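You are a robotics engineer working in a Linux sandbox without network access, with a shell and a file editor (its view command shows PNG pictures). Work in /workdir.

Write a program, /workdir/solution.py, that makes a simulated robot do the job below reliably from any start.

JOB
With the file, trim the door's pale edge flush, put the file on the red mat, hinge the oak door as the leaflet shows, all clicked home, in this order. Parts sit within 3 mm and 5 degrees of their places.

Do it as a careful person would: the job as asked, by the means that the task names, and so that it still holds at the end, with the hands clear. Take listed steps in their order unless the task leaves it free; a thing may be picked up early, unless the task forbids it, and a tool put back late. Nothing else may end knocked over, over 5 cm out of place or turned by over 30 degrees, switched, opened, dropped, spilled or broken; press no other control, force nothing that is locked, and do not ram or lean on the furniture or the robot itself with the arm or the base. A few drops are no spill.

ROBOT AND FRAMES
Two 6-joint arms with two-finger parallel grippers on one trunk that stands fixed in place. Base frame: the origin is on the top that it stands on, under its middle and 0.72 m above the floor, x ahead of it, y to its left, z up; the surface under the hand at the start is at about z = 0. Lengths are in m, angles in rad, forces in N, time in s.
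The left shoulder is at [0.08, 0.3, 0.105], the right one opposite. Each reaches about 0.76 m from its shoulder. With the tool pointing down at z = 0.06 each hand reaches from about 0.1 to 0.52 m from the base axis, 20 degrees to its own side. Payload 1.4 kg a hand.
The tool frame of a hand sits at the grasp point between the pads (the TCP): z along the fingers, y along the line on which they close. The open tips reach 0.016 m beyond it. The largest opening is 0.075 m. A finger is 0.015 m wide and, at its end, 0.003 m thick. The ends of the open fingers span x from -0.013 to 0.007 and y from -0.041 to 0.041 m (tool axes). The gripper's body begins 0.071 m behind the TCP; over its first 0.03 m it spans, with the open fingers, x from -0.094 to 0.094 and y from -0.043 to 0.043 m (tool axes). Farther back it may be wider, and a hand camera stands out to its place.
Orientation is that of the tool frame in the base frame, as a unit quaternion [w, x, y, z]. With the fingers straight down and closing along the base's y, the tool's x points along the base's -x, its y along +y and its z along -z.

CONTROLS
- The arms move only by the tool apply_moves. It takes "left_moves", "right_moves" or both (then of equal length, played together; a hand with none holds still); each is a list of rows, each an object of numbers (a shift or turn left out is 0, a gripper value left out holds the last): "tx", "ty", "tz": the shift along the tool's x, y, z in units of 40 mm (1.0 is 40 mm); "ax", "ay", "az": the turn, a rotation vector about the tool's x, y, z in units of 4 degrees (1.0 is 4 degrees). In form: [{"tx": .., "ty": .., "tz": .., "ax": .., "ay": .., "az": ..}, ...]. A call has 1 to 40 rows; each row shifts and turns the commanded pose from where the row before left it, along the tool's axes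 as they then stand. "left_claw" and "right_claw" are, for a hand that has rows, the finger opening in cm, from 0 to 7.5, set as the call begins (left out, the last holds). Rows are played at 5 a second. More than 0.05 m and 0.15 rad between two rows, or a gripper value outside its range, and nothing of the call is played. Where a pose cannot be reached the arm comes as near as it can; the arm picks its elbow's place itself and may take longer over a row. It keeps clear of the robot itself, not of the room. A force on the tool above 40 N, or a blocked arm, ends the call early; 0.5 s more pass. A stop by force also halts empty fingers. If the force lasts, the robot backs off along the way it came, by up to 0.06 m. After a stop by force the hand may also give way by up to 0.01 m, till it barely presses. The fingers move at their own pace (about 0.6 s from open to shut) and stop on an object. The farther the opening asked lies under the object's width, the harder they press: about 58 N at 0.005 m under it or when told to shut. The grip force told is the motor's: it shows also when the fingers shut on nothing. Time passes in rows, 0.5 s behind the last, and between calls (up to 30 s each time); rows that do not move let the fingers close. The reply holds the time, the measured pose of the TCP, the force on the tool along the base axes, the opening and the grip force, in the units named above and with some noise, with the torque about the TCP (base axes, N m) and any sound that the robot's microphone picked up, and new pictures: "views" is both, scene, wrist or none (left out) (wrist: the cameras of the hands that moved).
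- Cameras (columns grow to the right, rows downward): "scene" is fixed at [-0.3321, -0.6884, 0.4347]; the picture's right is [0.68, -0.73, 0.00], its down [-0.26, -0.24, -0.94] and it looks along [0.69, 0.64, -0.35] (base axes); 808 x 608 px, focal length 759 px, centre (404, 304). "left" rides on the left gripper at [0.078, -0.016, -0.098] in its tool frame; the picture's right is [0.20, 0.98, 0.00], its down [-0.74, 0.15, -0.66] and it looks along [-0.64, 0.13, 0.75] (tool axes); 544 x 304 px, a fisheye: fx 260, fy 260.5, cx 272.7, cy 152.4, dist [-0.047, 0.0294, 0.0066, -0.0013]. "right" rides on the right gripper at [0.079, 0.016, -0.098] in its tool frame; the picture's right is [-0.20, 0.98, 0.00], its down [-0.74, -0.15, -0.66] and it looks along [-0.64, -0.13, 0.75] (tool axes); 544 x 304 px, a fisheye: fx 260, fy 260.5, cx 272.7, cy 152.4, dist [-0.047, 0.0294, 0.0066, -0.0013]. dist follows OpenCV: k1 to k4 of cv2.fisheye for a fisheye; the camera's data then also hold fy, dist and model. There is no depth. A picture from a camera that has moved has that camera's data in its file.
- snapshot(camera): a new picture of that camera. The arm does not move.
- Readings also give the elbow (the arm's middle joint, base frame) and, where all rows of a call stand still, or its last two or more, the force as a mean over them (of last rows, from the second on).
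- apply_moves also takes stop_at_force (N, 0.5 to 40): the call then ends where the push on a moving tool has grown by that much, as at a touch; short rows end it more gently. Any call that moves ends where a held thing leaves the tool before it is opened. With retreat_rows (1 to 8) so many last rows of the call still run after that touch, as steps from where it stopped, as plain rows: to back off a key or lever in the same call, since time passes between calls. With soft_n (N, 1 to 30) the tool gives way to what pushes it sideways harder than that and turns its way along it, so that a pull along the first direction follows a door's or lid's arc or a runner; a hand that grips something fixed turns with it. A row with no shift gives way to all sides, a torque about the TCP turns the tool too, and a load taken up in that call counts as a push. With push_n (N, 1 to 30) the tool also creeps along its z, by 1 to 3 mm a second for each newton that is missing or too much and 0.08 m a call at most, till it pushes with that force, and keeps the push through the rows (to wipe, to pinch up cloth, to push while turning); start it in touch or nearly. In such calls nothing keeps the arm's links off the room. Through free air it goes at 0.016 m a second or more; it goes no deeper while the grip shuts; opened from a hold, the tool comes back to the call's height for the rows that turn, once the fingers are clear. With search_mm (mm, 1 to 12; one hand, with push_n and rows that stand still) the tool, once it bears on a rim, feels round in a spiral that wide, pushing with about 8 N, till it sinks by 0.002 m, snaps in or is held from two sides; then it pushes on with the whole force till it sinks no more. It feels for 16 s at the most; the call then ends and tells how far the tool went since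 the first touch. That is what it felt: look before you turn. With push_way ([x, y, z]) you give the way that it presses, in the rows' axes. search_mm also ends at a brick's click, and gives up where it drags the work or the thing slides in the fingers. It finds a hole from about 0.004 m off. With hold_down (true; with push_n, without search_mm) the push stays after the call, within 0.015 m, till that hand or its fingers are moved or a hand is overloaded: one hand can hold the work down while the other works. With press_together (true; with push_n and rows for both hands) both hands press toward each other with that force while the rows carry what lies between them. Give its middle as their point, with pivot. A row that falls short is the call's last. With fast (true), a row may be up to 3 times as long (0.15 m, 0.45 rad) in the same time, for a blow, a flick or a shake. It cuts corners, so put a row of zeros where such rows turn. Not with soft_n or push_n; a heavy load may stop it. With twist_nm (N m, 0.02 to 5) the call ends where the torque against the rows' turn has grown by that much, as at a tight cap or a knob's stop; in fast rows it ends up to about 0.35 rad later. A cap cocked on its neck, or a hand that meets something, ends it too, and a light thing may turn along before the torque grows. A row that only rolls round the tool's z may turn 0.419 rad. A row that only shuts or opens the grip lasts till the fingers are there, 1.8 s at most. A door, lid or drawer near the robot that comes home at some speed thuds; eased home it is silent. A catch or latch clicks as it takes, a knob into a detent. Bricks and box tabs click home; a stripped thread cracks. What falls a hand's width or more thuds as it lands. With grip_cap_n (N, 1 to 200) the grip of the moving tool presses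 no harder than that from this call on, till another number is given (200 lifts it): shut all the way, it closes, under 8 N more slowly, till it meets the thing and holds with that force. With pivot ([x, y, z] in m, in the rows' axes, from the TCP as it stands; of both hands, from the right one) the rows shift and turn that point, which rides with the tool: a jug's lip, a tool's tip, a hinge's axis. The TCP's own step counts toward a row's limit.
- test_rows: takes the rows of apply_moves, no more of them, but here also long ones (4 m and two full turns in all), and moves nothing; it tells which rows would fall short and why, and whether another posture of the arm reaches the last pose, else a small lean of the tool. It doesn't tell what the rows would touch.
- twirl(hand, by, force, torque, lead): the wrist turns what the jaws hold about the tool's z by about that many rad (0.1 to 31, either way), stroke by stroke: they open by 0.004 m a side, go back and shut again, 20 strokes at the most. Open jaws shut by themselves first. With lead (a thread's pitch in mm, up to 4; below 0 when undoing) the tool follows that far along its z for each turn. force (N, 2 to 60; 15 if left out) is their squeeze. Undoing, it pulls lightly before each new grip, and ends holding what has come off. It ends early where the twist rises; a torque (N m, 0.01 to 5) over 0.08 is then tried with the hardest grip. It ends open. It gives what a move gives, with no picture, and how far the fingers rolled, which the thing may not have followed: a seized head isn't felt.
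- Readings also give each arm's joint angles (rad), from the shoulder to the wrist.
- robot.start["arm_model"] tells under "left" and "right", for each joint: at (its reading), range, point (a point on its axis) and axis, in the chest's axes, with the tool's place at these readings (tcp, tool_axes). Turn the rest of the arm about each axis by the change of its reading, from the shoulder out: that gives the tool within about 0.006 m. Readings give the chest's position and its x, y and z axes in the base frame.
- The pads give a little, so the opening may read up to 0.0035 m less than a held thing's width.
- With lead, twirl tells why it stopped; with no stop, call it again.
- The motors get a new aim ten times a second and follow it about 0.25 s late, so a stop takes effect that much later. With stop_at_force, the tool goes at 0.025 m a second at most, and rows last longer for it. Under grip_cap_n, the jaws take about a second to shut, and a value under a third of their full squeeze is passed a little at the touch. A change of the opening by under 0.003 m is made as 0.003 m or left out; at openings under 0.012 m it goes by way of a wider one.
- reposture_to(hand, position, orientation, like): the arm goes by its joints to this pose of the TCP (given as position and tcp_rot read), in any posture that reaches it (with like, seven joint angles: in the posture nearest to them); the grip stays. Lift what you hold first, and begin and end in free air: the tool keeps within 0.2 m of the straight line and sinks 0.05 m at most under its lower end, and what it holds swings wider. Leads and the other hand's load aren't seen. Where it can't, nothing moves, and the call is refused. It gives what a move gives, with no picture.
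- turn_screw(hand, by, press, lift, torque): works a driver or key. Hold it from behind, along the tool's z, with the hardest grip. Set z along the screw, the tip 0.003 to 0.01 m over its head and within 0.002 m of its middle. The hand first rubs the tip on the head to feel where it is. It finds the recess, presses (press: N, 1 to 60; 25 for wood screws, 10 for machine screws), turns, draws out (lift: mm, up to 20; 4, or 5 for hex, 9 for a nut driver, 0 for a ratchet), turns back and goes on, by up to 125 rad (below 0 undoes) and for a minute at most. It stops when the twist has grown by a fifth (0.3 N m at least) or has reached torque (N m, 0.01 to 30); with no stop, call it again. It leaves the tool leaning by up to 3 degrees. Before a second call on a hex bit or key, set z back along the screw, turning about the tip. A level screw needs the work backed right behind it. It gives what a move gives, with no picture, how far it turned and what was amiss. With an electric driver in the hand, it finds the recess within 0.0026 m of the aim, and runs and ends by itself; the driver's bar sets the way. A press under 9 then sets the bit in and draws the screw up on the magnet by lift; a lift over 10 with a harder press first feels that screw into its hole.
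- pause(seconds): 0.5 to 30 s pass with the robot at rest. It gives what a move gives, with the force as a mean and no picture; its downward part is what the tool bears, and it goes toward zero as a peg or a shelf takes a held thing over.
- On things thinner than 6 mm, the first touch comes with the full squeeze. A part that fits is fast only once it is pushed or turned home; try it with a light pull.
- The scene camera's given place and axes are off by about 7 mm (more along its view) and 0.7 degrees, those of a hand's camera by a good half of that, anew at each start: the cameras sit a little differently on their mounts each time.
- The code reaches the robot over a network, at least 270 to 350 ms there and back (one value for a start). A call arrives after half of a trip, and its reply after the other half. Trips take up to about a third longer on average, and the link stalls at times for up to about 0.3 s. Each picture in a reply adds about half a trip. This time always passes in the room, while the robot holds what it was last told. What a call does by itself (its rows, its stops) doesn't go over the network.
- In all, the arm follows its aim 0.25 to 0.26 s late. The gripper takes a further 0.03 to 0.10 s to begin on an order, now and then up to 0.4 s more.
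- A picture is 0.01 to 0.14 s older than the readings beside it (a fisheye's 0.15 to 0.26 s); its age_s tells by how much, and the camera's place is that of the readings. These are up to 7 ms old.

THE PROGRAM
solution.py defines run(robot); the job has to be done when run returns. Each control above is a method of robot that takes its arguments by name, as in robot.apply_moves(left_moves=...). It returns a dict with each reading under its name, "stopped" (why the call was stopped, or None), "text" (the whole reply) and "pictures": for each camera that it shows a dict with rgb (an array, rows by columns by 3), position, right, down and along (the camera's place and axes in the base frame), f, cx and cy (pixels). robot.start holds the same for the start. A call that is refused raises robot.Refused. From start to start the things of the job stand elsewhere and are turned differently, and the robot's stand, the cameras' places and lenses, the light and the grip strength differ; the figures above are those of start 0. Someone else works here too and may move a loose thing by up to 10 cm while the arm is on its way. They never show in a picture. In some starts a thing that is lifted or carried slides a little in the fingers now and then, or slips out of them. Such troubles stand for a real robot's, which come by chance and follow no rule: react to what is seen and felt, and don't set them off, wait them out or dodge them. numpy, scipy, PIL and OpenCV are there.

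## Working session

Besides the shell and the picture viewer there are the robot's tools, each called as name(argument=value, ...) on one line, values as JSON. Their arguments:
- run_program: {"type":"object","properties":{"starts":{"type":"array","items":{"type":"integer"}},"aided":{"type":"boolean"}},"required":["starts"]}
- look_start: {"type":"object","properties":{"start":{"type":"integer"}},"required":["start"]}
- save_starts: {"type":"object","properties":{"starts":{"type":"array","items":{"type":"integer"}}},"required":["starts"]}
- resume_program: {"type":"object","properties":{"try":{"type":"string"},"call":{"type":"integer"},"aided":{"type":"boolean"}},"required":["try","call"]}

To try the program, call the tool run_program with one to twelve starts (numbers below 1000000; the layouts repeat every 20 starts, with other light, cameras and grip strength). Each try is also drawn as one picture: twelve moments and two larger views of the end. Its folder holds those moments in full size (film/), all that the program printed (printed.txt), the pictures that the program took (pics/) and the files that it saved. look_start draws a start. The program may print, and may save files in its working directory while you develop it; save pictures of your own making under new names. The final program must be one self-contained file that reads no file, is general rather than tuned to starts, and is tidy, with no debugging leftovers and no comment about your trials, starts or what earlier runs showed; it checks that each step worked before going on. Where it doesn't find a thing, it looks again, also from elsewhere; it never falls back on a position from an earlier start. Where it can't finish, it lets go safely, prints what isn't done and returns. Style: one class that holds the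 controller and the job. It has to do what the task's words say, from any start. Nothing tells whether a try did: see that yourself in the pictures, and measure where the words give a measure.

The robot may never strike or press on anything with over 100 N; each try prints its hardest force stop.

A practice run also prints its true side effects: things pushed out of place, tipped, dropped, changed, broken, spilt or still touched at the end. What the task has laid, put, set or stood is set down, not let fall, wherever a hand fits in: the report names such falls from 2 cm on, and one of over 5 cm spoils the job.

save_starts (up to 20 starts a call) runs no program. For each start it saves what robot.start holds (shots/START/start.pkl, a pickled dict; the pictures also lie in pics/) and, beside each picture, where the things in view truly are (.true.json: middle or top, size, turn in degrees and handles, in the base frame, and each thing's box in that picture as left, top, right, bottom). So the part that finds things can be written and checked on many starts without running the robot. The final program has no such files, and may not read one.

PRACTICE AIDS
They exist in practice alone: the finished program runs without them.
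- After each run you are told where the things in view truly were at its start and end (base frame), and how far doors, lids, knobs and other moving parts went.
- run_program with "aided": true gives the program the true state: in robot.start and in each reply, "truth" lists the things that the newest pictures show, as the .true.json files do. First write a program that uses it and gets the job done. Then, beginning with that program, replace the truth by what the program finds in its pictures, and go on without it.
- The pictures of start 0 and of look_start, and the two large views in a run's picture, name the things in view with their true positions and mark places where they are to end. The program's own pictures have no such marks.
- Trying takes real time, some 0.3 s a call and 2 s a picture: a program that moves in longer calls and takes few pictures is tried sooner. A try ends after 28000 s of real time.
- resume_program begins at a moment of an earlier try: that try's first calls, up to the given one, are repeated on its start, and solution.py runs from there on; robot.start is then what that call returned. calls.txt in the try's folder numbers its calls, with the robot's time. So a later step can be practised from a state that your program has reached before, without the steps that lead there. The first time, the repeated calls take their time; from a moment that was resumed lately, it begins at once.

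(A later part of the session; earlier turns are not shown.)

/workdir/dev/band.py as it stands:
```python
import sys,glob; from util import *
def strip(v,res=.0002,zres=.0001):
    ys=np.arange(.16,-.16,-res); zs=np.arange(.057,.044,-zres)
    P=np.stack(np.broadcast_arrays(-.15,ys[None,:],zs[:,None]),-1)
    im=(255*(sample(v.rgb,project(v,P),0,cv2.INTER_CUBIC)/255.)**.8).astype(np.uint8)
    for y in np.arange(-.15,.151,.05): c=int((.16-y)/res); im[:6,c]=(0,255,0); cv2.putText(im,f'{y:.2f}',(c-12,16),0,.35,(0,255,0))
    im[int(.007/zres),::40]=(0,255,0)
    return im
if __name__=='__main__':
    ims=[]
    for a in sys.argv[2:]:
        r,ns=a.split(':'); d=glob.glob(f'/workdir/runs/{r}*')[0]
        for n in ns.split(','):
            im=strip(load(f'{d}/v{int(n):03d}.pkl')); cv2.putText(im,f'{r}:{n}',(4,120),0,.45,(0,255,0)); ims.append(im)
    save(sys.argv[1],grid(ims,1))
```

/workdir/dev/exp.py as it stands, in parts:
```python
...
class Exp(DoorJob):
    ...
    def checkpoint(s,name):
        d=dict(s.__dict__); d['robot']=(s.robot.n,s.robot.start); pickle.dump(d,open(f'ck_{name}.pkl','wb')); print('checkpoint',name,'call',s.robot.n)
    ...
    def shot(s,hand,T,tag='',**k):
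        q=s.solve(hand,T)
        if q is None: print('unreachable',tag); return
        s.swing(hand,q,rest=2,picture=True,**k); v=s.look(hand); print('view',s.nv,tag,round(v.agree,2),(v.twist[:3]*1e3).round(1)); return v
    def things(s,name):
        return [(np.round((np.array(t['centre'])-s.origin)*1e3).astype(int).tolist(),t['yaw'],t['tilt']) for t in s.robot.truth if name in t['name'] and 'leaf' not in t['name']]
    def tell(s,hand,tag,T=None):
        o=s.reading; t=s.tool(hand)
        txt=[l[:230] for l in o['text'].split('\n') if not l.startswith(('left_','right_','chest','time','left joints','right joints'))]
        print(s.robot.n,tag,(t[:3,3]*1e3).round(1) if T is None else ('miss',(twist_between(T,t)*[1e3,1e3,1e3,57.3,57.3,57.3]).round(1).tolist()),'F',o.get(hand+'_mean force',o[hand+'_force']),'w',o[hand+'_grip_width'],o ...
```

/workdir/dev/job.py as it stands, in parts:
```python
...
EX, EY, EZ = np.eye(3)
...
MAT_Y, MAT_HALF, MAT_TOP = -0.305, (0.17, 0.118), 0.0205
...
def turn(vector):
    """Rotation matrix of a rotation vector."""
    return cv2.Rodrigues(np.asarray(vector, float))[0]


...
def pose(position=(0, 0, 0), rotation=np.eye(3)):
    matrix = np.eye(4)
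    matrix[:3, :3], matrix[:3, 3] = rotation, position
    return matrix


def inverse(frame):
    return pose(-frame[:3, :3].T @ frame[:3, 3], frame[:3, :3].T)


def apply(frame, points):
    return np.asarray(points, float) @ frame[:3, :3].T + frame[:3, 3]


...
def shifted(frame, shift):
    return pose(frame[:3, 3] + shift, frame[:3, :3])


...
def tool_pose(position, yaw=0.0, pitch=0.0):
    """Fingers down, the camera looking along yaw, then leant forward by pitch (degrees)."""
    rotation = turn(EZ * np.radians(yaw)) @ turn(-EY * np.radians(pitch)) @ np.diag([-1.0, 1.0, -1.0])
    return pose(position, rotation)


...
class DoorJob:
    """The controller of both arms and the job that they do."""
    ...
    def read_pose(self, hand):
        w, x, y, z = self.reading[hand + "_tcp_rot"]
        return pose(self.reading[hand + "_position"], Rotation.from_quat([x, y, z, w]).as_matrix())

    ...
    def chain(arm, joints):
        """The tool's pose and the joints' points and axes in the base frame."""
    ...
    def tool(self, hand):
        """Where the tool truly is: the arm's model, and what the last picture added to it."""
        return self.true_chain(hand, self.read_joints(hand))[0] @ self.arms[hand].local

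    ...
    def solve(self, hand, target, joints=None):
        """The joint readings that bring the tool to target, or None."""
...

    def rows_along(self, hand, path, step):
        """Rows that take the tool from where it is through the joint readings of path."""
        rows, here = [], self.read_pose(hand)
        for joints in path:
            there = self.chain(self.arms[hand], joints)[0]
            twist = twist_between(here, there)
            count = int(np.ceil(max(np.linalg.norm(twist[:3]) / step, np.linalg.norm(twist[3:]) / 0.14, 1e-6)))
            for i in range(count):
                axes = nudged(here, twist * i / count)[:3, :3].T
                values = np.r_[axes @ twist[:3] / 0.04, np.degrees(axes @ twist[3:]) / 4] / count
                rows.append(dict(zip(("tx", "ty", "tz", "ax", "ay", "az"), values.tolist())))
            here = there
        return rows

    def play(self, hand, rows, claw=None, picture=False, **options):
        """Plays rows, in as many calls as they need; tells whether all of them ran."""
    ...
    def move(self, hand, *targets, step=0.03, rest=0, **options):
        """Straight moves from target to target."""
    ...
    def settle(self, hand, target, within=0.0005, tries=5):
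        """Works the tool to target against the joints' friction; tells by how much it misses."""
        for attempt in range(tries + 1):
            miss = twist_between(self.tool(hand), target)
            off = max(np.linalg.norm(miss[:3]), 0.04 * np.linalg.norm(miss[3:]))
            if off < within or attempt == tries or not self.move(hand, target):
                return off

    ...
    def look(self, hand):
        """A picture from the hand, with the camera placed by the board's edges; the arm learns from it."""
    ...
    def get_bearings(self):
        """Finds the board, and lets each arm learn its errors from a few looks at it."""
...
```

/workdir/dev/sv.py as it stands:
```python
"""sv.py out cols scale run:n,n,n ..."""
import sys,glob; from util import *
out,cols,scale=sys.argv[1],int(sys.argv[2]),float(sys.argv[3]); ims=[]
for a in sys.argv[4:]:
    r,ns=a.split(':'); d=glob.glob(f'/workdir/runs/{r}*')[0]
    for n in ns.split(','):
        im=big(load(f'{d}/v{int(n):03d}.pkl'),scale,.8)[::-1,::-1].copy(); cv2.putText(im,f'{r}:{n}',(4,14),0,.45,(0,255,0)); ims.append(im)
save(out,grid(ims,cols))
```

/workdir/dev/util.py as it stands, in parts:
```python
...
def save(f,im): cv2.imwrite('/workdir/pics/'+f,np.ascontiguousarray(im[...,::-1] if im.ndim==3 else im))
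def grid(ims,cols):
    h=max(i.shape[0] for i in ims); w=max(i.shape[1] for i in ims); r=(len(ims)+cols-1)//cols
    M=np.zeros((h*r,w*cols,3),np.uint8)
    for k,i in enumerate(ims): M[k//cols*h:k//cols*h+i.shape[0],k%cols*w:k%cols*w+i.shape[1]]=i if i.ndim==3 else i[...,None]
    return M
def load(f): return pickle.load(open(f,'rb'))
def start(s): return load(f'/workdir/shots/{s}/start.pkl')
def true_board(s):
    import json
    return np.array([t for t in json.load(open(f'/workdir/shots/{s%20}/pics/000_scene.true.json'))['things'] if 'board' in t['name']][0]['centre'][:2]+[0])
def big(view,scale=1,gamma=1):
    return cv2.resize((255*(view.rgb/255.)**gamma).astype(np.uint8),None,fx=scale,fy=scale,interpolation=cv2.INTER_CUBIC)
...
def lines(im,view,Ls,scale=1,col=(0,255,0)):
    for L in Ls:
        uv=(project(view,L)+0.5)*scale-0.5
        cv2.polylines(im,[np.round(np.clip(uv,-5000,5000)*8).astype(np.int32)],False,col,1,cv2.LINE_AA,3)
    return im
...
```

View /workdir/pics/a.png

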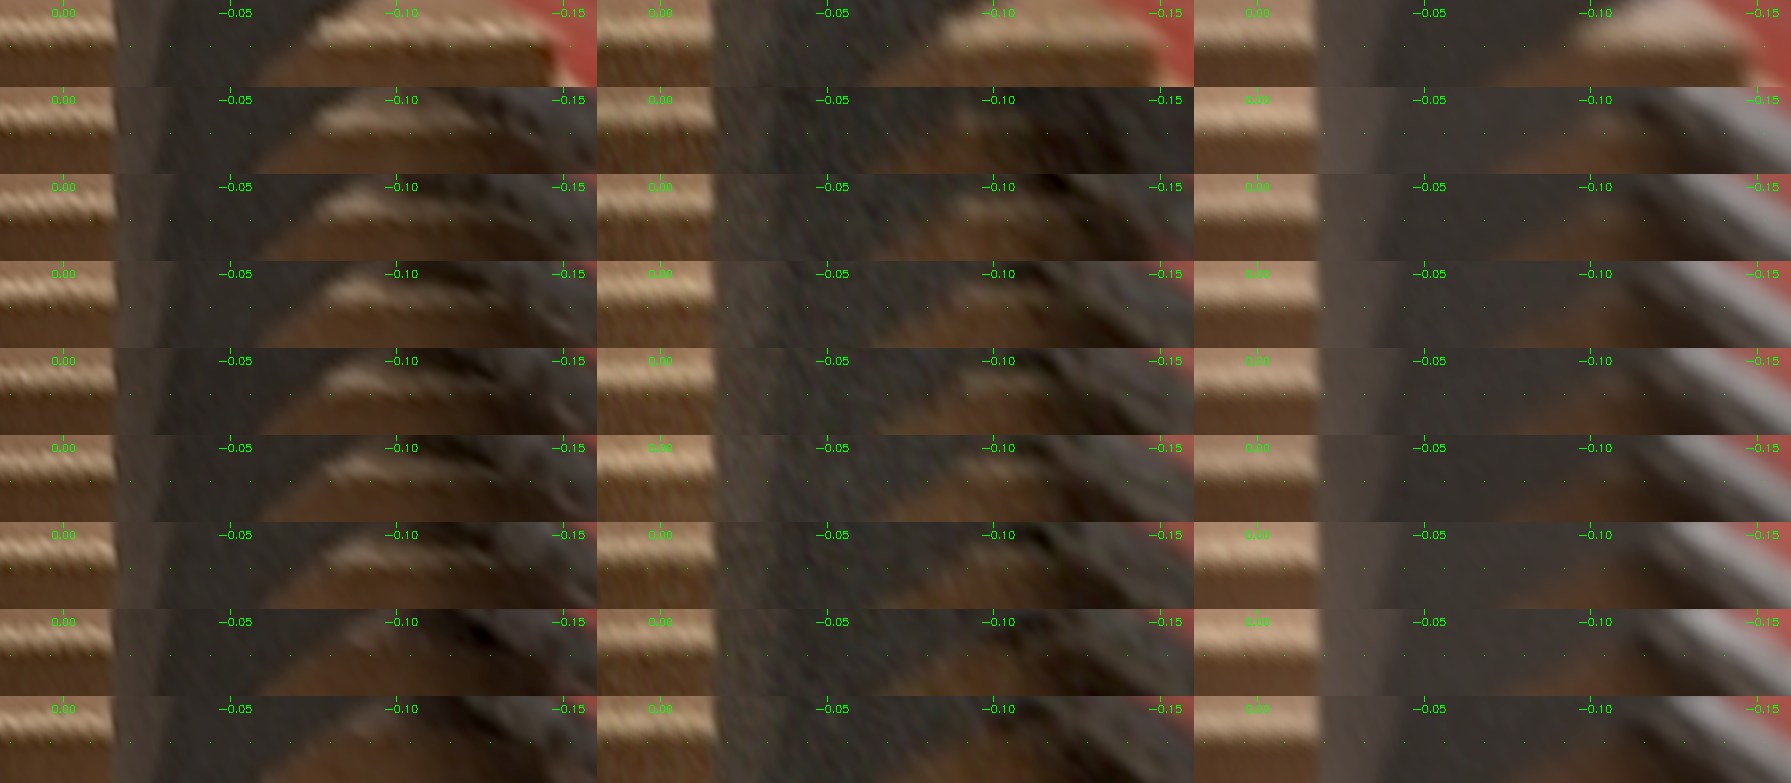

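```bash
cd /workdir; python3 - <<'E'
import re
s=open('dev/job.py').read()
s=s.replace('''    def rows_along(self, hand, path, step):
        """Rows that take the tool from where it is through the joint readings of path."""
        rows, here = [], self.read_pose(hand)
''','''    def rows_along(self, hand, path, step, begin=None):
        """Rows that take the tool through the joint readings of path, from begin or from where it is."""
        rows, here = [], self.read_pose(hand) if begin is None else self.chain(self.arms[hand], begin)[0]
''')
open('dev/job.py','w').write(s)
E
cat > solution.py <<'E'
import sys; sys.path.insert(0,'/workdir/dev')
from exp import *
def run(robot):
    j=Exp(robot); j.get_bearings(); j.checkpoint('cal')
    h='right'
    F=pose((0,MAT_Y,.028),turn(EZ*np.radians(30)))
    s0,dz0,push,yaw,d,roll,tilt={26:(-.03,.011,3,55,.02,0,3),46:(-.03,.011,6,55,.02,0,3),66:(-.01,.0125,5,72,.002,12,0)}[j.num]
    G=tool_pose(apply(F,(s0,0,dz0)),30,0)
    j.shot(h,shifted(G,(0,0,.04)),'pre')
    j.move(h,G,rest=1); j.settle(h,G,.0007,4)
    j.play(h,[{}]*5,claw=0); j.tell(h,'shut',G)
    inhand=inverse(j.tool(h))@F
    j.move(h,shifted(G,(0,0,.06)),rest=3); j.checkpoint('held'); print(j.reading['right_ft_torque'])
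    def fp(y,dz):
        R=turn(-EY*np.radians(roll))@turn(EZ*np.radians(yaw))@turn(-EY*np.radians(tilt))
        return pose(np.array([-.15-d,y,.052+.003+dz])-R@np.array([s0,0,0]),R)@inverse(inhand)
    ys=np.linspace(.12,-.01,4); qs=[j.solve(h,fp(y,0)) for y in ys]
    j.move(h,fp(ys[0],.03),rest=2,picture=True); j.look(h); j.move(h,fp(ys[0],.0),rest=3); j.tell(h,'down',fp(ys[0],0))
    j.play(h,[{}]*10,push_n=push,picture=True); j.tell(h,'push',fp(ys[0],0)); j.look(h); print(j.nv,j.things('file'))
    rows=j.rows_along(h,qs[1:]+qs[-2::-1],.025,qs[0])
    for k in range(7):
        j.play(h,rows*(1 if k<4 else 2)+[{}]*2,push_n=push,picture=True); j.tell(h,'draw',fp(ys[0],0)); j.look(h); print(j.nv,j.things('file'))
    j.move(h,fp(ys[0],.04),fp(-.05,.04),rest=2,picture=True); j.look(h)
    j.shot('left',tool_pose((-.17,.17,.07),-20,30),'after')
E
```

```text
(no output)
```

run_program(starts=[26,46,66], aided=true)

```text
start 26: the program crashed; ended at 50 s after 18 calls; force stops 0; side effects: hd file is still touched; picture: runs/011_start26/film.png
truly, at the start (base frame, m): file middle [0.369, -0.275, 0.028], turned 30.0 degrees; small oak door middle [0.319, 0.03, 0.041], turned -90.0 degrees; red mat top [0.369, -0.275, 0.021], turned -90.0 degrees; cup hinge middle [0.275, 0.265, 0.023], turned -90.0 degrees; cup hinge middle [0.275, 0.365, 0.023], turned -90.0 degrees; expanding pin middle [0.369, 0.24, 0.017], turned -90.0 degrees; expanding pin middle [0.369, 0.285, 0.017], turned -90.0 degrees; arm cover middle [0.444, 0.265, 0.019], turned -90.0 degrees; expanding pin middle [0.369, 0.33, 0.017], turned -90.0 degrees; expanding pin middle [0.369, 0.375, 0.017], turned -90.0 degrees; arm cover middle [0.444, 0.315, 0.019],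 turned -90.0 degrees; press leaflet middle [0.644, 0.255, 0.133], turned -90.0 degrees; hinge leaflet middle [0.644, -0.195, 0.133], turned -90.0 degrees; door job board middle [0.369, 0.03, 0.021], turned -90.0 degrees
truly, at the end (base frame, m): file middle [0.371, -0.275, 0.058], turned 30.0 degrees; small oak door middle [0.319, 0.03, 0.041], turned -90.0 degrees; red mat top [0.369, -0.275, 0.021], turned -90.0 degrees; cup hinge middle [0.275, 0.265, 0.023], turned -90.0 degrees; cup hinge middle [0.275, 0.365, 0.023], turned -90.0 degrees; expanding pin middle [0.369, 0.24, 0.017], turned -90.0 degrees; expanding pin middle [0.369, 0.285, 0.017], turned -90.0 degrees; arm cover middle [0.444, 0.265, 0.019], turned -90.0 degrees; expanding pin middle [0.369, 0.33, 0.017], turned -90.0 degrees; expanding pin middle [0.369, 0.375, 0.017], turned -90.0 degrees; arm cover middle [0.444, 0.315, 0.019], turned -90.0 degrees; hinge leaflet middle [0.644, -0.195, 0.133], turned -90.0 degrees; door job board middle [0.369, 0.03, 0.021], turned -90.0 degrees; press leaflet middle [0.644, 0.255, 0.133], turned -90.0 degrees
checkpoint cal call 11
view 9 pre 0.86 [ 0.3 -0.5 -0.1]
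15 shut ('miss', [-0.3, -0.1, -0.8, -0.1, 0.2, 0.2]) F [0.63, 0.3, 1.61] w 0.0225 51.1 
checkpoint held call 16
[0.04, -0.03, -0.01]
17 down ('miss', [145.5, -439.1, 21.7, -2.2, 2.6, -24.9]) F [-0.08, 0.03, -2.74] w 0.0225 50.8 
18 push ('miss', [147.0, -438.1, 2.9, -1.8, 1.5, -24.8]) F [0.66, -0.26, -1.55] w 0.0225 51.2 
11 [([2, -305, 58], 30.0, 1)]
Traceback (most recent call last):
  File "solution.py", line 20, in run
    rows=j.rows_along(h,qs[1:]+qs[-2::-1],.025,qs[0])
  File "/workdir/dev/job.py", line 311, in rows_along
    there = self.chain(self.arms[hand], joints)[0]
            ~~~~~~~~~~^^^^^^^^^^^^^^^^^^^^^^^^^
  File "/workdir/dev/job.py", line 249, in chain
    rotation = rotation @ turn(arm.axes[i] * (joints[i] - arm.at[i]))
                                              ~~~~~~^^^
TypeError: 'NoneType' object is not subscriptable

start 46: the program crashed; ended at 51 s after 21 calls; force stops 0; side effects: hd file is still touched; picture: runs/011_start46/film.png
truly, at the start (base frame, m): file middle [0.369, -0.275, 0.028], turned 30.0 degrees; small oak door middle [0.319, 0.03, 0.041], turned -90.0 degrees; red mat top [0.369, -0.275, 0.021], turned -90.0 degrees; cup hinge middle [0.275, 0.265, 0.023], turned -90.0 degrees; cup hinge middle [0.275, 0.365, 0.023], turned -90.0 degrees; expanding pin middle [0.369, 0.24, 0.017], turned -90.0 degrees; expanding pin middle [0.369, 0.285, 0.017], turned -90.0 degrees; arm cover middle [0.444, 0.265, 0.019], turned -90.0 degrees; expanding pin middle [0.369, 0.33, 0.017], turned -90.0 degrees; expanding pin middle [0.369, 0.375, 0.017], turned -90.0 degrees; arm cover middle [0.444, 0.315, 0.019], turned -90.0 degrees; press leaflet middle [0.644, 0.255, 0.133], turned -90.0 degrees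; hinge leaflet middle [0.644, -0.195, 0.133], turned -90.0 degrees; door job board middle [0.369, 0.03, 0.021], turned -90.0 degrees
truly, at the end (base frame, m): file middle [0.37, -0.275, 0.054], turned 30.0 degrees; small oak door middle [0.319, 0.03, 0.041], turned -90.0 degrees; red mat top [0.369, -0.275, 0.021], turned -90.0 degrees; cup hinge middle [0.275, 0.265, 0.023], turned -90.0 degrees; cup hinge middle [0.275, 0.365, 0.023], turned -90.0 degrees; expanding pin middle [0.369, 0.24, 0.017], turned -90.0 degrees; expanding pin middle [0.369, 0.285, 0.017], turned -90.0 degrees; arm cover middle [0.444, 0.265, 0.019], turned -90.0 degrees; expanding pin middle [0.369, 0.33, 0.017], turned -90.0 degrees; expanding pin middle [0.369, 0.375, 0.017], turned -90.0 degrees; arm cover middle [0.444, 0.315, 0.019], turned -90.0 degrees; hinge leaflet middle [0.644, -0.195, 0.133], turned -90.0 degrees; door job board middle [0.369, 0.03, 0.021], turned -90.0 degrees; press leaflet middle [0.644, 0.255, 0.133], turned -90.0 degrees
checkpoint cal call 11
view 9 pre 0.89 [-0.3 -0.3  0.3]
18 shut ('miss', [-0.9, -0.3, -0.4, -0.1, -0.1, 0.0]) F [1.46, 0.6, 2.49] w 0.0226 51.0 
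checkpoint held call 19
[0.0, -0.01, 0.04]
20 down ('miss', [144.0, -438.7, 20.6, -2.5, 3.8, -24.8]) F [-0.01, -0.03, -2.78] w 0.0226 50.8 
21 push ('miss', [146.2, -438.0, -1.2, -2.2, 2.7, -24.8]) F [0.55, 0.07, -1.55] w 0.0226 50.9 
11 [([1, -305, 54], 30.0, 2)]
Traceback (most recent call last):
  File "solution.py", line 20, in run
    rows=j.rows_along(h,qs[1:]+qs[-2::-1],.025,qs[0])
  File "/workdir/dev/job.py", line 311, in rows_along
    there = self.chain(self.arms[hand], joints)[0]
            ~~~~~~~~~~^^^^^^^^^^^^^^^^^^^^^^^^^
  File "/workdir/dev/job.py", line 249, in chain
    rotation = rotation @ turn(arm.axes[i] * (joints[i] - arm.at[i]))
                                              ~~~~~~^^^
TypeError: 'NoneType' object is not subscriptable

start 66: the program crashed; ended at 55 s after 21 calls; force stops 0; side effects: hd file is still touched; picture: runs/011_start66/film.png
truly, at the start (base frame, m): file middle [0.369, -0.275, 0.028], turned 30.0 degrees; small oak door middle [0.319, 0.03, 0.041], turned -90.0 degrees; red mat top [0.369, -0.275, 0.021], turned -90.0 degrees; cup hinge middle [0.275, 0.265, 0.023], turned -90.0 degrees; cup hinge middle [0.275, 0.365, 0.023], turned -90.0 degrees; expanding pin middle [0.369, 0.24, 0.017], turned -90.0 degrees; expanding pin middle [0.369, 0.285, 0.017], turned -90.0 degrees; arm cover middle [0.444, 0.265, 0.019], turned -90.0 degrees; expanding pin middle [0.369, 0.33, 0.017], turned -90.0 degrees; expanding pin middle [0.369, 0.375, 0.017], turned -90.0 degrees; arm cover middle [0.444, 0.315, 0.019], turned -90.0 degrees; press leaflet middle [0.644, 0.255, 0.133], turned -90.0 degrees; hinge leaflet middle [0.644, -0.195, 0.133], turned -90.0 degrees; door job board middle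 [0.369, 0.03, 0.021], turned -90.0 degrees
truly, at the end (base frame, m): file middle [0.373, -0.274, 0.059], turned 30.0 degrees; small oak door middle [0.319, 0.03, 0.041], turned -90.0 degrees; red mat top [0.369, -0.275, 0.021], turned -90.0 degrees; cup hinge middle [0.275, 0.265, 0.023], turned -90.0 degrees; cup hinge middle [0.275, 0.365, 0.023], turned -90.0 degrees; expanding pin middle [0.369, 0.24, 0.017], turned -90.0 degrees; expanding pin middle [0.369, 0.285, 0.017], turned -90.0 degrees; arm cover middle [0.444, 0.265, 0.019], turned -90.0 degrees; expanding pin middle [0.369, 0.33, 0.017], turned -90.0 degrees; expanding pin middle [0.369, 0.375, 0.017], turned -90.0 degrees; arm cover middle [0.444, 0.315, 0.019], turned -90.0 degrees; hinge leaflet middle [0.644, -0.195, 0.133], turned -90.0 degrees; door job board middle [0.369, 0.03, 0.021], turned -90.0 degrees; press leaflet middle [0.644, 0.255, 0.133], turned -90.0 degrees
checkpoint cal call 11
view 9 pre 0.89 [0.5 0.7 0.7]
18 shut ('miss', [-0.4, -0.2, -1.6, -0.1, 0.3, -0.3]) F [-0.18, 0.11, -0.13] w 0.0227 51.3 
checkpoint held call 19
[0.07, -0.11, -0.02]
20 down ('miss', [148.8, -427.8, 26.7, 4.8, 11.4, -41.6]) F [0.21, 0.25, -2.43] w 0.0227 51.2 
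21 push ('miss', [149.6, -426.8, 3.4, 5.3, 10.6, -41.3]) F [0.96, 0.18, -1.89] w 0.0227 51.3 
11 [([4, -304, 59], 30.0, 0)]
Traceback (most recent call last):
  File "solution.py", line 20, in run
    rows=j.rows_along(h,qs[1:]+qs[-2::-1],.025,qs[0])
  File "/workdir/dev/job.py", line 311, in rows_along
    there = self.chain(self.arms[hand], joints)[0]
            ~~~~~~~~~~^^^^^^^^^^^^^^^^^^^^^^^^^
  File "/workdir/dev/job.py", line 249, in chain
    rotation = rotation @ turn(arm.axes[i] * (joints[i] - arm.at[i]))
                                              ~~~~~~^^^
TypeError: 'NoneType' object is not subscriptable
```

```bash
cd /workdir/dev; cat > t8.py <<'E'
from band import *
cols=[]
for s in (26,46,66):
    cols.append(np.vstack([strip(load(f'../runs/011_start{s}/v{n:03d}.pkl'),.0004,.00017)[:,:560] for n in range(10,21)]))
save('a.png',np.hstack(cols))
E
python3 t8.py
```

```text
Traceback (most recent call last):
  File "/workdir/dev/t8.py", line 4, in <module>
    cols.append(np.vstack([strip(load(f'../runs/011_start{s}/v{n:03d}.pkl'),.0004,.00017)[:,:560] for n in range(10,21)]))
                                 ~~~~^^^^^^^^^^^^^^^^^^^^^^^^^^^^^^^^^^^^^^
  File "/workdir/dev/util.py", line 10, in load
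    def load(f): return pickle.load(open(f,'rb'))
                                    ~~~~^^^^^^^^
FileNotFoundError: [Errno 2] No such file or directory: '../runs/011_start26/v012.pkl'
```

View /workdir/pics/a.png

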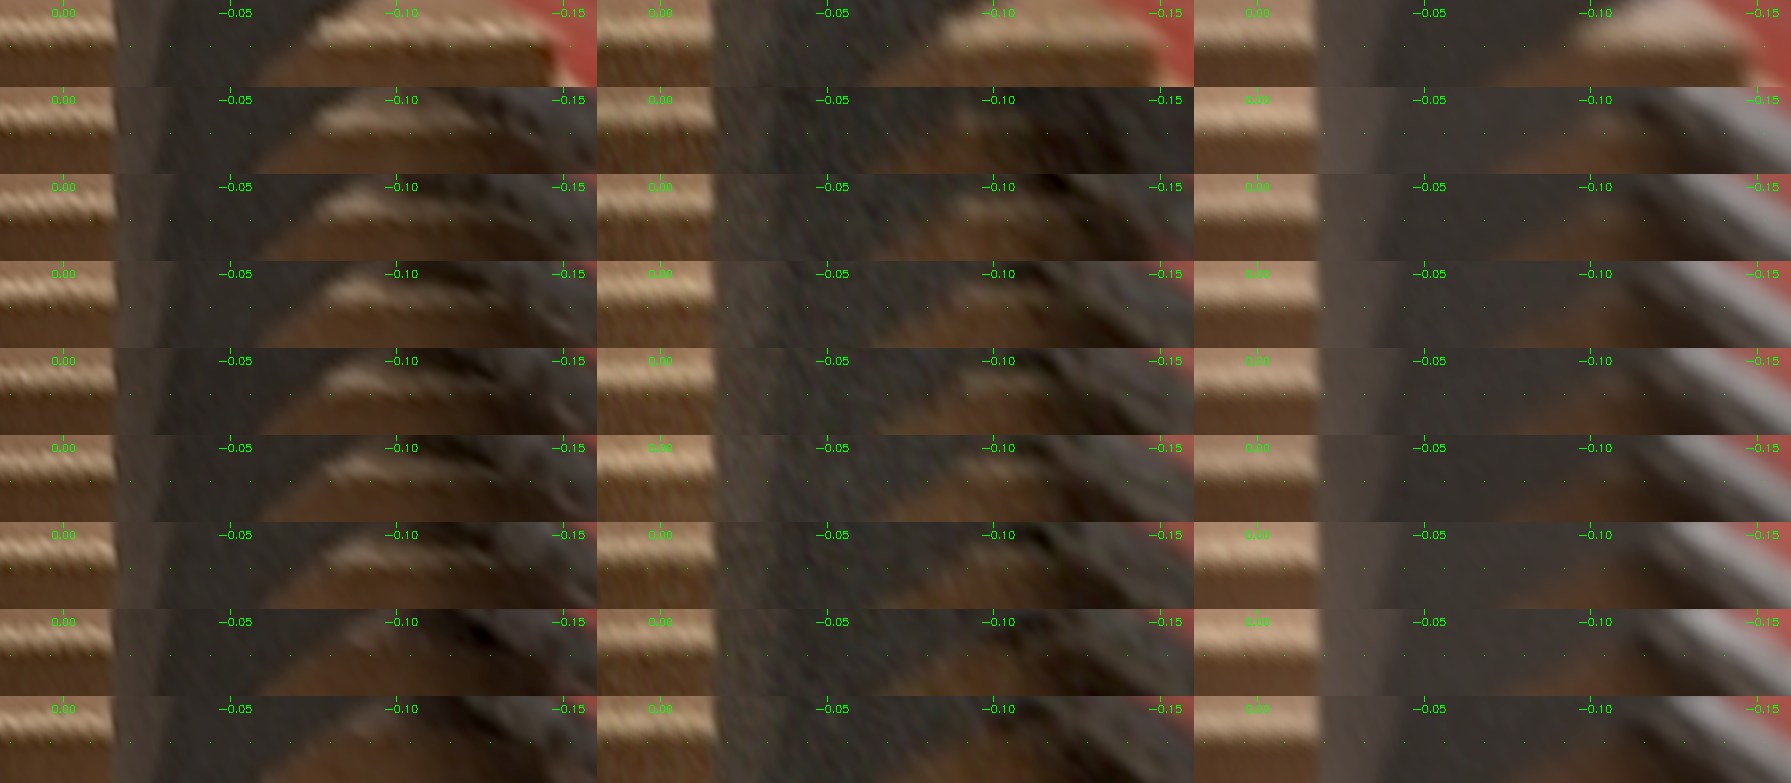

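```bash
cd /workdir/dev; cat >> util.py <<'E'
def offline(s):
    j=DoorJob(Record(start=start(s))); j.board=pose(true_board(s)); return j
E
cat > t8.py <<'E'
from util import *
j=offline(6); j.board=np.eye(4); a=j.arms['right']
print(np.degrees(a.limits).round().tolist()); print(a.points.round(4)); print(a.axes.round(2)); print(a.tool.round(3)); print(np.degrees(a.at).round(1))
for z in (.02,.04,.065,.09,.12):
    out=[]
    for pitch in (-45,-30,-15,0,10,20,30,40,50):
        ok=[r for r in np.arange(.02,.75,.005) if j.solve('right',tool_pose((.06+r,-.3,z),0,pitch)) is not None]
        out.append(f'{pitch}:{min(ok):.3f}-{max(ok):.3f}' if ok else f'{pitch}:-')
    print(z,*out)
E
python3 t8.py; cat > t9.py <<'E'
from util import *
ims=[]
for n in (11,13,15):
    v=load(f'../runs/007_start46/v{n:03d}.pkl'); T=load(f'../runs/007_start46/T{n}.pkl'); im=big(v,4,.55)
    Ls=[apply(T,np.array([(x,0,z) for x in np.linspace(-.1,.1,11)])) for z in (0,-.05,-.1,-.15)]+[apply(T,np.array([(x,0,z) for z in np.linspace(.016,-.15,11)])) for x in (-.1,-.05,0,.05,.1)]
    if n==11: lines(im,v,Ls,4)
    else: lines(im,v,[apply(T,np.array([(0,y,z) for y in np.linspace(-.1,.1,11)])) for z in (0,-.05,-.1,-.15)]+[apply(T,np.array([(0,y,z) for z in np.linspace(.016,-.15,11)])) for y in (-.05,0,.05)],4)
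    ims.append(im[4*110:,4*190:4*360][::-1,::-1])
save('a.png',grid(ims,3))
E
python3 t9.py
```

```text
[[-148.0, 173.0], [-88.0, 118.0], [2.0, 175.0], [-88.0, 88.0], [2.0, 178.0], [-118.0, 118.0]]
[[ 0.06 -0.3   0.06]
 [ 0.08 -0.3   0.1 ]
 [ 0.2  -0.3   0.34]
 [ 0.45 -0.3   0.36]
 [ 0.49 -0.3   0.28]
 [ 0.45 -0.3   0.25]]
[[ 0.    0.    1.  ]
 [-0.01  1.    0.  ]
 [-0.01  1.    0.  ]
 [-0.01  1.    0.  ]
 [-1.   -0.01  0.03]
 [-0.03  0.01 -1.  ]]
[[-1.    0.   -0.03  0.4 ]
 [ 0.    1.    0.01 -0.3 ]
 [ 0.03  0.01 -1.    0.12]
 [ 0.    0.    0.    1.  ]]
[ 0.4 26.3 73.4 82.1 89.5  0.5]
0.02 -45:0.020-0.210 -30:0.020-0.290 -15:0.020-0.380 0:0.020-0.465 10:0.020-0.505 20:0.020-0.550 30:0.055-0.595 40:0.100-0.640 50:0.150-0.680
0.04 -45:0.020-0.185 -30:0.020-0.270 -15:0.020-0.365 0:0.020-0.455 10:0.020-0.500 20:0.020-0.545 30:0.040-0.590 40:0.090-0.635 50:0.140-0.675
0.065 -45:0.020-0.145 -30:0.020-0.235 -15:0.020-0.340 0:0.020-0.440 10:0.020-0.490 20:0.025-0.535 30:0.030-0.580 40:0.070-0.625 50:0.125-0.670
0.09 -45:0.020-0.060 -30:0.020-0.185 -15:0.025-0.310 0:0.025-0.420 10:0.030-0.475 20:0.030-0.520 30:0.035-0.570 40:0.045-0.615 50:0.105-0.660
0.12 -45:- -30:- -15:0.085-0.250 0:0.060-0.390 10:0.050-0.455 20:0.045-0.505 30:0.040-0.555 40:0.035-0.600 50:0.075-0.650
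```

View /workdir/pics/a.png

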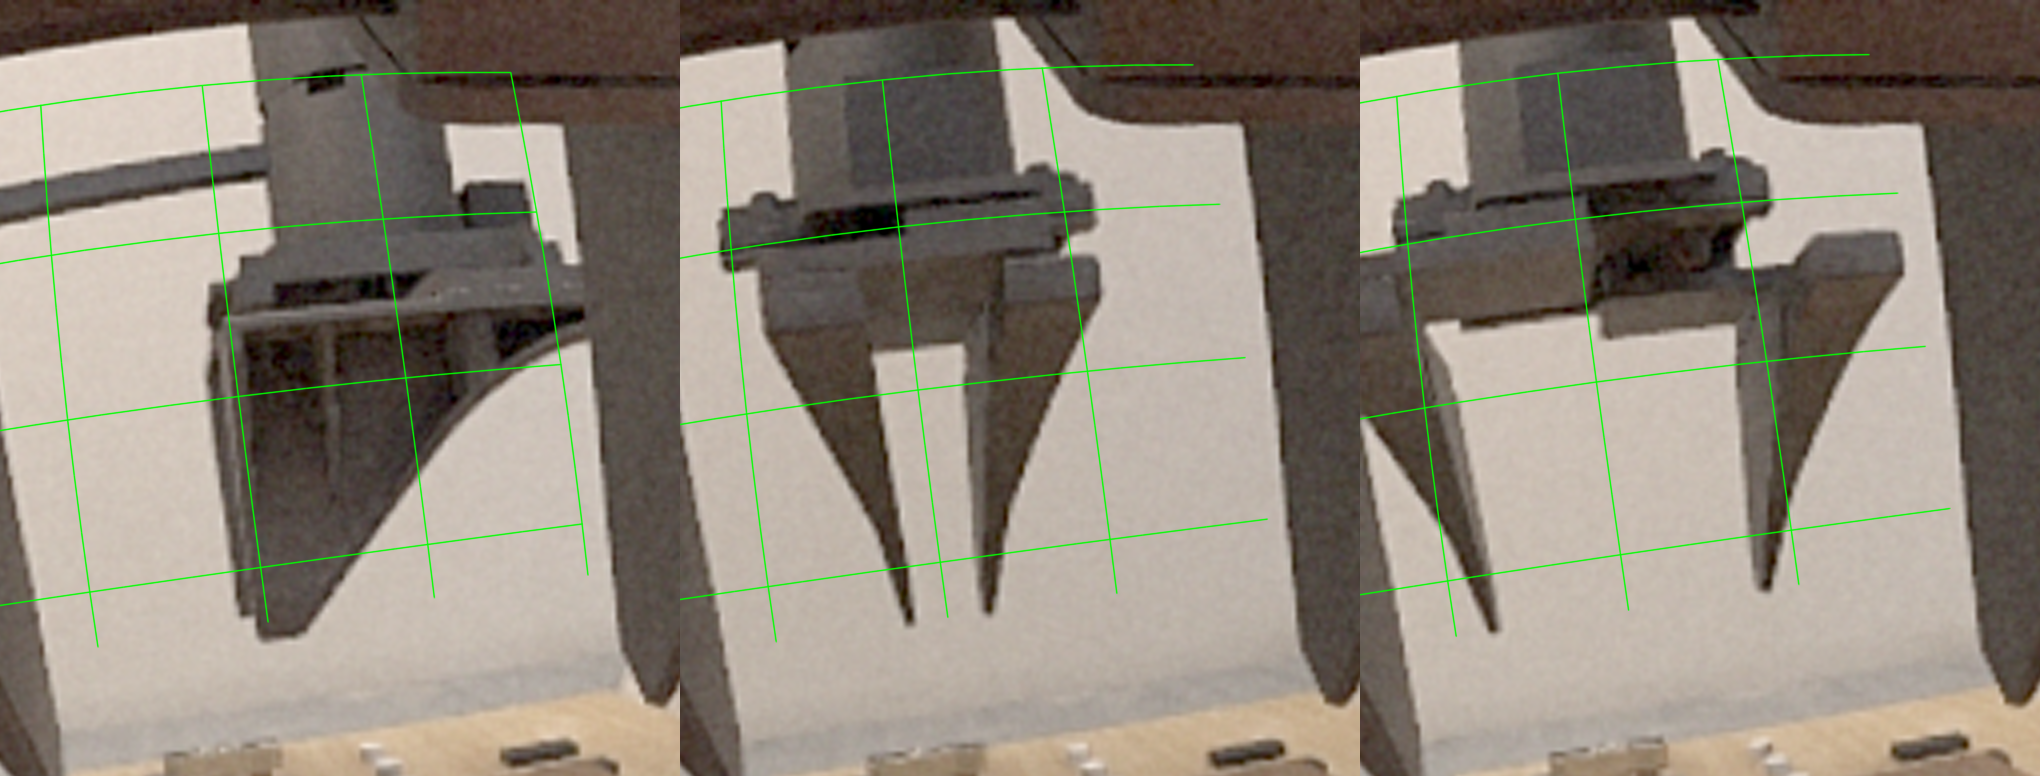

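```bash
cd /workdir
cat > solution.py <<'E'
import sys; sys.path.insert(0,'/workdir/dev')
from exp import *
def run(robot):
    j=Exp(robot); j.get_bearings(); j.checkpoint('cal')
    h='right'
    F=pose((0,MAT_Y,.028),turn(EZ*np.radians(30))@turn(EY*np.radians(1.3)))
    s0,out,push,yaw,d,roll,tilt={26:(-.03,.003,3,55,.02,0,3),46:(-.03,.003,6,55,.02,0,3),66:(-.01,.0015,5,72,.002,12,0)}[j.num]
    G=tool_pose(apply(F,(s0,0,-.003-out)),30,25)@pose(-TIP)
    j.shot(h,shifted(G,(0,0,.04)),'pre')
    j.move(h,G,rest=1); j.settle(h,G,.0007,4)
    j.play(h,[{}]*5,claw=0); j.tell(h,'shut',G)
    inhand=inverse(j.tool(h))@F
    j.move(h,shifted(G,(0,0,.06)),rest=3); j.checkpoint('held')
    def fp(y,dz):
        R=turn(-EY*np.radians(roll))@turn(EZ*np.radians(yaw))@turn(-EY*np.radians(tilt))
        return pose(np.array([-.15-d,y,.05+.003+dz])-R@np.array([s0,0,0]),R)@inverse(inhand)
    ys=np.linspace(.12,-.01,4); qs=[j.solve(h,fp(y,0)) for y in ys]
    j.move(h,fp(ys[0],.03),rest=2,picture=True); j.look(h); j.move(h,fp(ys[0],.0),rest=3); j.tell(h,'down',fp(ys[0],0))
    j.play(h,[{}]*10,push_n=push,picture=True); j.tell(h,'push',fp(ys[0],0)); j.look(h); print(j.nv,j.things('file'))
    rows=j.rows_along(h,qs[1:]+qs[-2::-1],.025,qs[0])
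    way=(j.tool(h)[:3,:3].T@-EZ).tolist()
    for k in range(7):
        j.play(h,rows*(1 if k<4 else 2)+[{}]*2,push_n=push,push_way=way,picture=True); j.tell(h,'draw',fp(ys[0],0)); j.look(h); print(j.nv,j.things('file'))
    j.move(h,fp(ys[0],.04),fp(-.05,.04),rest=2,picture=True); j.look(h)
    j.shot('left',tool_pose((-.17,.17,.07),-20,30),'after')
E
sed -i 's/j.play(h,\[{}\]\*10,push_n=push,picture=True)/j.play(h,[{}]*10,push_n=push,push_way=(j.tool(h)[:3,:3].T@-EZ).tolist(),picture=True)/' solution.py
```

```text
(no output)
```

run_program(starts=[26,46,66], aided=true)

```text
start 26: the program ran to its end; ended at 96 s after 28 calls; force stops 0; side effects: hd file is still touched; picture: runs/012_start26/film.png
truly, at the start (base frame, m): file middle [0.369, -0.275, 0.028], turned 30.0 degrees; small oak door middle [0.319, 0.03, 0.041], turned -90.0 degrees; red mat top [0.369, -0.275, 0.021], turned -90.0 degrees; cup hinge middle [0.275, 0.265, 0.023], turned -90.0 degrees; cup hinge middle [0.275, 0.365, 0.023], turned -90.0 degrees; expanding pin middle [0.369, 0.24, 0.017], turned -90.0 degrees; expanding pin middle [0.369, 0.285, 0.017], turned -90.0 degrees; arm cover middle [0.444, 0.265, 0.019], turned -90.0 degrees; expanding pin middle [0.369, 0.33, 0.017], turned -90.0 degrees; expanding pin middle [0.369, 0.375, 0.017], turned -90.0 degrees; arm cover middle [0.444, 0.315, 0.019], turned -90.0 degrees; press leaflet middle [0.644, 0.255, 0.133], turned -90.0 degrees; hinge leaflet middle [0.644, -0.195, 0.133], turned -90.0 degrees; door job board middle [0.369, 0.03, 0.021], turned -90.0 degrees
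truly, at the end (base frame, m): file middle [0.213, 0.004, 0.083], turned 55.0 degrees; small oak door middle [0.32, 0.03, 0.041], turned -90.0 degrees; red mat top [0.369, -0.275, 0.021], turned -90.0 degrees; cup hinge middle [0.275, 0.265, 0.023], turned -90.0 degrees; cup hinge middle [0.275, 0.365, 0.023], turned -90.0 degrees; expanding pin middle [0.369, 0.24, 0.017], turned -90.0 degrees; expanding pin middle [0.369, 0.285, 0.017], turned -90.0 degrees; arm cover middle [0.444, 0.265, 0.019], turned -90.0 degrees; expanding pin middle [0.369, 0.33, 0.017], turned -90.0 degrees; expanding pin middle [0.369, 0.375, 0.017], turned -90.0 degrees; arm cover middle [0.444, 0.315, 0.019], turned -90.0 degrees; door job board middle [0.369, 0.03, 0.021], turned -90.0 degrees; press leaflet middle [0.644, 0.255, 0.133], turned -90.0 degrees
checkpoint cal call 11
view 9 pre 0.87 [-0.3 -1.2 -0.5]
15 shut ('miss', [-0.4, 1.2, -0.1, 0.0, -0.0, 0.2]) F [-0.45, 0.21, 1.8] w 0.0223 51.4 
checkpoint held call 16
18 down ('miss', [0.9, 0.1, 3.3, -0.2, -0.4, -0.1]) F [-0.14, -0.41, -1.68] w 0.0223 50.7 
19 push ('miss', [1.5, 2.5, -1.7, 0.5, -0.6, -0.1]) F [-0.21, -0.22, 0.73] w 0.0223 51.3 
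11 [([-151, 147, 53], 55.0, 4)]
20 draw ('miss', [1.3, 4.4, -1.7, 1.6, -0.6, 0.1]) F [-0.56, -2.18, 0.55] w 0.0223 50.6 
12 [([-150, 149, 54], 55.0, 5)]
21 draw ('miss', [1.6, 4.2, -1.5, 1.8, -0.5, 0.0]) F [-0.68, -2.2, 0.08] w 0.0223 50.9 
13 [([-150, 149, 54], 55.0, 5)]
22 draw ('miss', [1.6, 4.1, -1.3, 1.7, -0.5, 0.0]) F [-0.6, -1.51, 0.45] w 0.0223 50.9 
14 [([-150, 149, 54], 55.0, 5)]
23 draw ('miss', [1.8, 5.2, -1.5, 2.0, -0.6, 0.1]) F [-0.69, -2.43, 0.53] w 0.0223 51.0 
15 [([-151, 150, 54], 55.0, 5)]
24 draw ('miss', [1.2, 4.4, -1.4, 1.9, -0.5, 0.1]) F [-0.43, -2.01, 0.98] w 0.0223 51.2 
16 [([-150, 149, 54], 55.0, 5)]
25 draw ('miss', [1.4, 3.8, -1.4, 1.8, -0.5, 0.0]) F [-0.76, -2.36, 0.62] w 0.0223 50.7 
17 [([-150, 149, 54], 55.0, 5)]
26 draw ('miss', [2.0, 4.4, -1.8, 2.0, -0.6, -0.0]) F [-0.72, -2.01, 0.27] w 0.0223 50.8 
18 [([-151, 150, 54], 55.0, 5)]
view 20 after 0.76 [-0.2  0.7 -0.5]

start 46: the program ran to its end; ended at 97 s after 30 calls; force stops 0; side effects: hd file is still touched; picture: runs/012_start46/film.png
truly, at the start (base frame, m): file middle [0.369, -0.275, 0.028], turned 30.0 degrees; small oak door middle [0.319, 0.03, 0.041], turned -90.0 degrees; red mat top [0.369, -0.275, 0.021], turned -90.0 degrees; cup hinge middle [0.275, 0.265, 0.023], turned -90.0 degrees; cup hinge middle [0.275, 0.365, 0.023], turned -90.0 degrees; expanding pin middle [0.369, 0.24, 0.017], turned -90.0 degrees; expanding pin middle [0.369, 0.285, 0.017], turned -90.0 degrees; arm cover middle [0.444, 0.265, 0.019], turned -90.0 degrees; expanding pin middle [0.369, 0.33, 0.017], turned -90.0 degrees; expanding pin middle [0.369, 0.375, 0.017], turned -90.0 degrees; arm cover middle [0.444, 0.315, 0.019], turned -90.0 degrees;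 press leaflet middle [0.644, 0.255, 0.133], turned -90.0 degrees; hinge leaflet middle [0.644, -0.195, 0.133], turned -90.0 degrees; door job board middle [0.369, 0.03, 0.021], turned -90.0 degrees
truly, at the end (base frame, m): file middle [0.215, -0.004, 0.077], turned 54.0 degrees; small oak door middle [0.32, 0.03, 0.041], turned -90.0 degrees; red mat top [0.369, -0.275, 0.021], turned -90.0 degrees; cup hinge middle [0.275, 0.265, 0.023], turned -90.0 degrees; cup hinge middle [0.275, 0.365, 0.023], turned -90.0 degrees; expanding pin middle [0.369, 0.24, 0.017], turned -90.0 degrees; expanding pin middle [0.369, 0.285, 0.017], turned -90.0 degrees; arm cover middle [0.444, 0.265, 0.019], turned -90.0 degrees; expanding pin middle [0.369, 0.33, 0.017], turned -90.0 degrees; expanding pin middle [0.369, 0.375, 0.017], turned -90.0 degrees; arm cover middle [0.444, 0.315, 0.019], turned -90.0 degrees; door job board middle [0.369, 0.03, 0.021], turned -90.0 degrees; press leaflet middle [0.644, 0.255, 0.133], turned -90.0 degrees
checkpoint cal call 11
view 9 pre 0.86 [-0.  -1.6 -0.1]
17 shut ('miss', [0.4, -0.3, -0.4, 0.2, -0.1, 0.3]) F [-0.88, 0.29, 0.95] w 0.0223 50.8 
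checkpoint held call 18
20 down ('miss', [1.7, 0.2, 2.1, -0.6, -0.6, 0.2]) F [-0.19, 0.51, -1.66] w 0.0223 51.5 
21 push ('miss', [0.9, 2.9, -1.7, 0.3, -0.6, 0.3]) F [-0.78, -0.38, 2.34] w 0.0223 51.5 
11 [([-152, 147, 53], 55.0, 4)]
22 draw ('miss', [1.6, 9.4, -2.5, 2.9, -0.9, 0.6]) F [-1.24, -2.36, 3.23] w 0.0223 51.1 
12 [([-151, 153, 54], 56.0, 6)]
23 draw ('miss', [1.5, 11.3, -2.2, 3.7, -1.1, 0.5]) F [-1.63, -1.97, 3.62] w 0.0223 50.8 
13 [([-151, 155, 54], 56.0, 7)]
24 draw ('miss', [0.7, 12.0, -2.1, 3.8, -1.1, 0.8]) F [-1.74, -2.79, 3.5] w 0.0223 50.7 
14 [([-151, 156, 54], 56.0, 7)]
25 draw ('miss', [0.6, 12.9, -2.4, 4.0, -1.1, 0.8]) F [-1.73, -3.01, 3.7] w 0.0223 51.5 
15 [([-151, 157, 54], 56.0, 7)]
26 draw ('miss', [0.5, 12.3, -2.3, 4.0, -1.0, 0.8]) F [-1.88, -2.61, 3.89] w 0.0223 51.2 
16 [([-151, 156, 54], 56.0, 7)]
27 draw ('miss', [0.8, 11.8, -2.2, 3.8, -1.0, 0.8]) F [-1.73, -2.61, 4.08] w 0.0223 50.8 
17 [([-151, 156, 54], 56.0, 7)]
28 draw ('miss', [0.7, 12.7, -1.8, 4.0, -1.0, 0.8]) F [-1.93, -3.01, 4.2] w 0.0223 50.9 
18 [([-151, 156, 54], 56.0, 7)]
view 20 after 0.67 [-0.2  0.2 -0.3]

start 66: the program ran to its end; ended at 103 s after 31 calls; force stops 0; side effects: hd file is still touched; picture: runs/012_start66/film.png
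truly, at the start (base frame, m): file middle [0.369, -0.275, 0.028], turned 30.0 degrees; small oak door middle [0.319, 0.03, 0.041], turned -90.0 degrees; red mat top [0.369, -0.275, 0.021], turned -90.0 degrees; cup hinge middle [0.275, 0.265, 0.023], turned -90.0 degrees; cup hinge middle [0.275, 0.365, 0.023], turned -90.0 degrees; expanding pin middle [0.369, 0.24, 0.017], turned -90.0 degrees; expanding pin middle [0.369, 0.285, 0.017], turned -90.0 degrees; arm cover middle [0.444, 0.265, 0.019], turned -90.0 degrees; expanding pin middle [0.369, 0.33, 0.017], turned -90.0 degrees; expanding pin middle [0.369, 0.375, 0.017], turned -90.0 degrees; arm cover middle [0.444, 0.315, 0.019], turned -90.0 degrees; press leaflet middle [0.644, 0.255, 0.133], turned -90.0 degrees; hinge leaflet middle [0.644, -0.195, 0.133], turned -90.0 degrees; door job board middle [0.369, 0.03, 0.021], turned -90.0 degrees
truly, at the end (base frame, m): file middle [0.218, -0.015, 0.08], turned 71.0 degrees; small oak door middle [0.32, 0.03, 0.041], turned -90.0 degrees; red mat top [0.369, -0.275, 0.021], turned -90.0 degrees; cup hinge middle [0.275, 0.265, 0.023], turned -90.0 degrees; cup hinge middle [0.275, 0.365, 0.023], turned -90.0 degrees; expanding pin middle [0.369, 0.24, 0.017], turned -90.0 degrees; expanding pin middle [0.369, 0.285, 0.017], turned -90.0 degrees; arm cover middle [0.444, 0.265, 0.019], turned -90.0 degrees; expanding pin middle [0.369, 0.33, 0.017], turned -90.0 degrees; expanding pin middle [0.369, 0.375, 0.017], turned -90.0 degrees; arm cover middle [0.444, 0.315, 0.019], turned -90.0 degrees; door job board middle [0.369, 0.03, 0.021], turned -90.0 degrees; press leaflet middle [0.644, 0.255, 0.133], turned -90.0 degrees
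checkpoint cal call 11
view 9 pre 0.88 [ 0.8  0.3 -1.6]
18 shut ('miss', [0.6, -0.2, -0.6, 0.1, -0.1, 0.0]) F [-0.82, 0.37, -0.02] w 0.0224 50.9 
checkpoint held call 19
21 down ('miss', [1.4, -0.5, 3.6, -0.5, -0.5, -0.1]) F [0.07, 0.37, -1.74] w 0.0224 51.2 
22 push ('miss', [2.7, 4.1, 1.2, 0.7, -1.2, -0.1]) F [-0.15, 0.24, 1.9] w 0.0224 50.7 
11 [([-143, 127, 55], 72.0, 13)]
23 draw ('miss', [8.0, -0.5, -0.0, 1.5, -2.3, -0.6]) F [-0.69, -2.12, 1.7] w 0.0224 51.0 
12 [([-141, 126, 55], 72.0, 14)]
24 draw ('miss', [7.9, 1.8, 0.0, 2.3, -2.4, -0.5]) F [-0.42, -1.97, 2.16] w 0.0224 51.0 
13 [([-140, 129, 55], 72.0, 14)]
25 draw ('miss', [7.2, 1.6, 0.1, 2.5, -2.4, -0.4]) F [-1.04, -2.78, 2.43] w 0.0224 50.6 
14 [([-141, 129, 55], 72.0, 14)]
26 draw ('miss', [7.5, 2.6, 0.1, 2.9, -2.5, -0.4]) F [-0.99, -2.75, 2.67] w 0.0224 51.4 
15 [([-141, 131, 55], 72.0, 14)]
27 draw ('miss', [6.4, 1.6, 0.2, 2.6, -2.2, -0.3]) F [-0.69, -2.43, 1.97] w 0.0224 51.4 
16 [([-141, 130, 55], 72.0, 14)]
28 draw ('miss', [6.1, 2.2, 0.3, 2.9, -2.3, -0.3]) F [-0.93, -2.69, 2.47] w 0.0224 51.1 
17 [([-141, 130, 55], 71.0, 14)]
29 draw ('miss', [6.7, 2.1, 0.3, 2.9, -2.4, -0.3]) F [-1.15, -2.7, 3.06] w 0.0224 50.6 
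18 [([-141, 131, 55], 71.0, 14)]
view 20 after 0.74 [ 0.3 -0.1 -0.5]
```

```bash
cd /workdir/dev; cat > t8.py <<'E'
from band import *
cols=[]
for s in (26,46,66):
    cols.append(np.vstack([strip(load(f'../runs/012_start{s}/v{n:03d}.pkl'),.0004,.00017)[:,:560] for n in range(10,21)]))
save('a.png',np.hstack(cols))
E
python3 t8.py; python3 sv.py b.png 3 1.1 012_start26:12,19,20 012_start66:12,19,20
```

```text
(no output)
```

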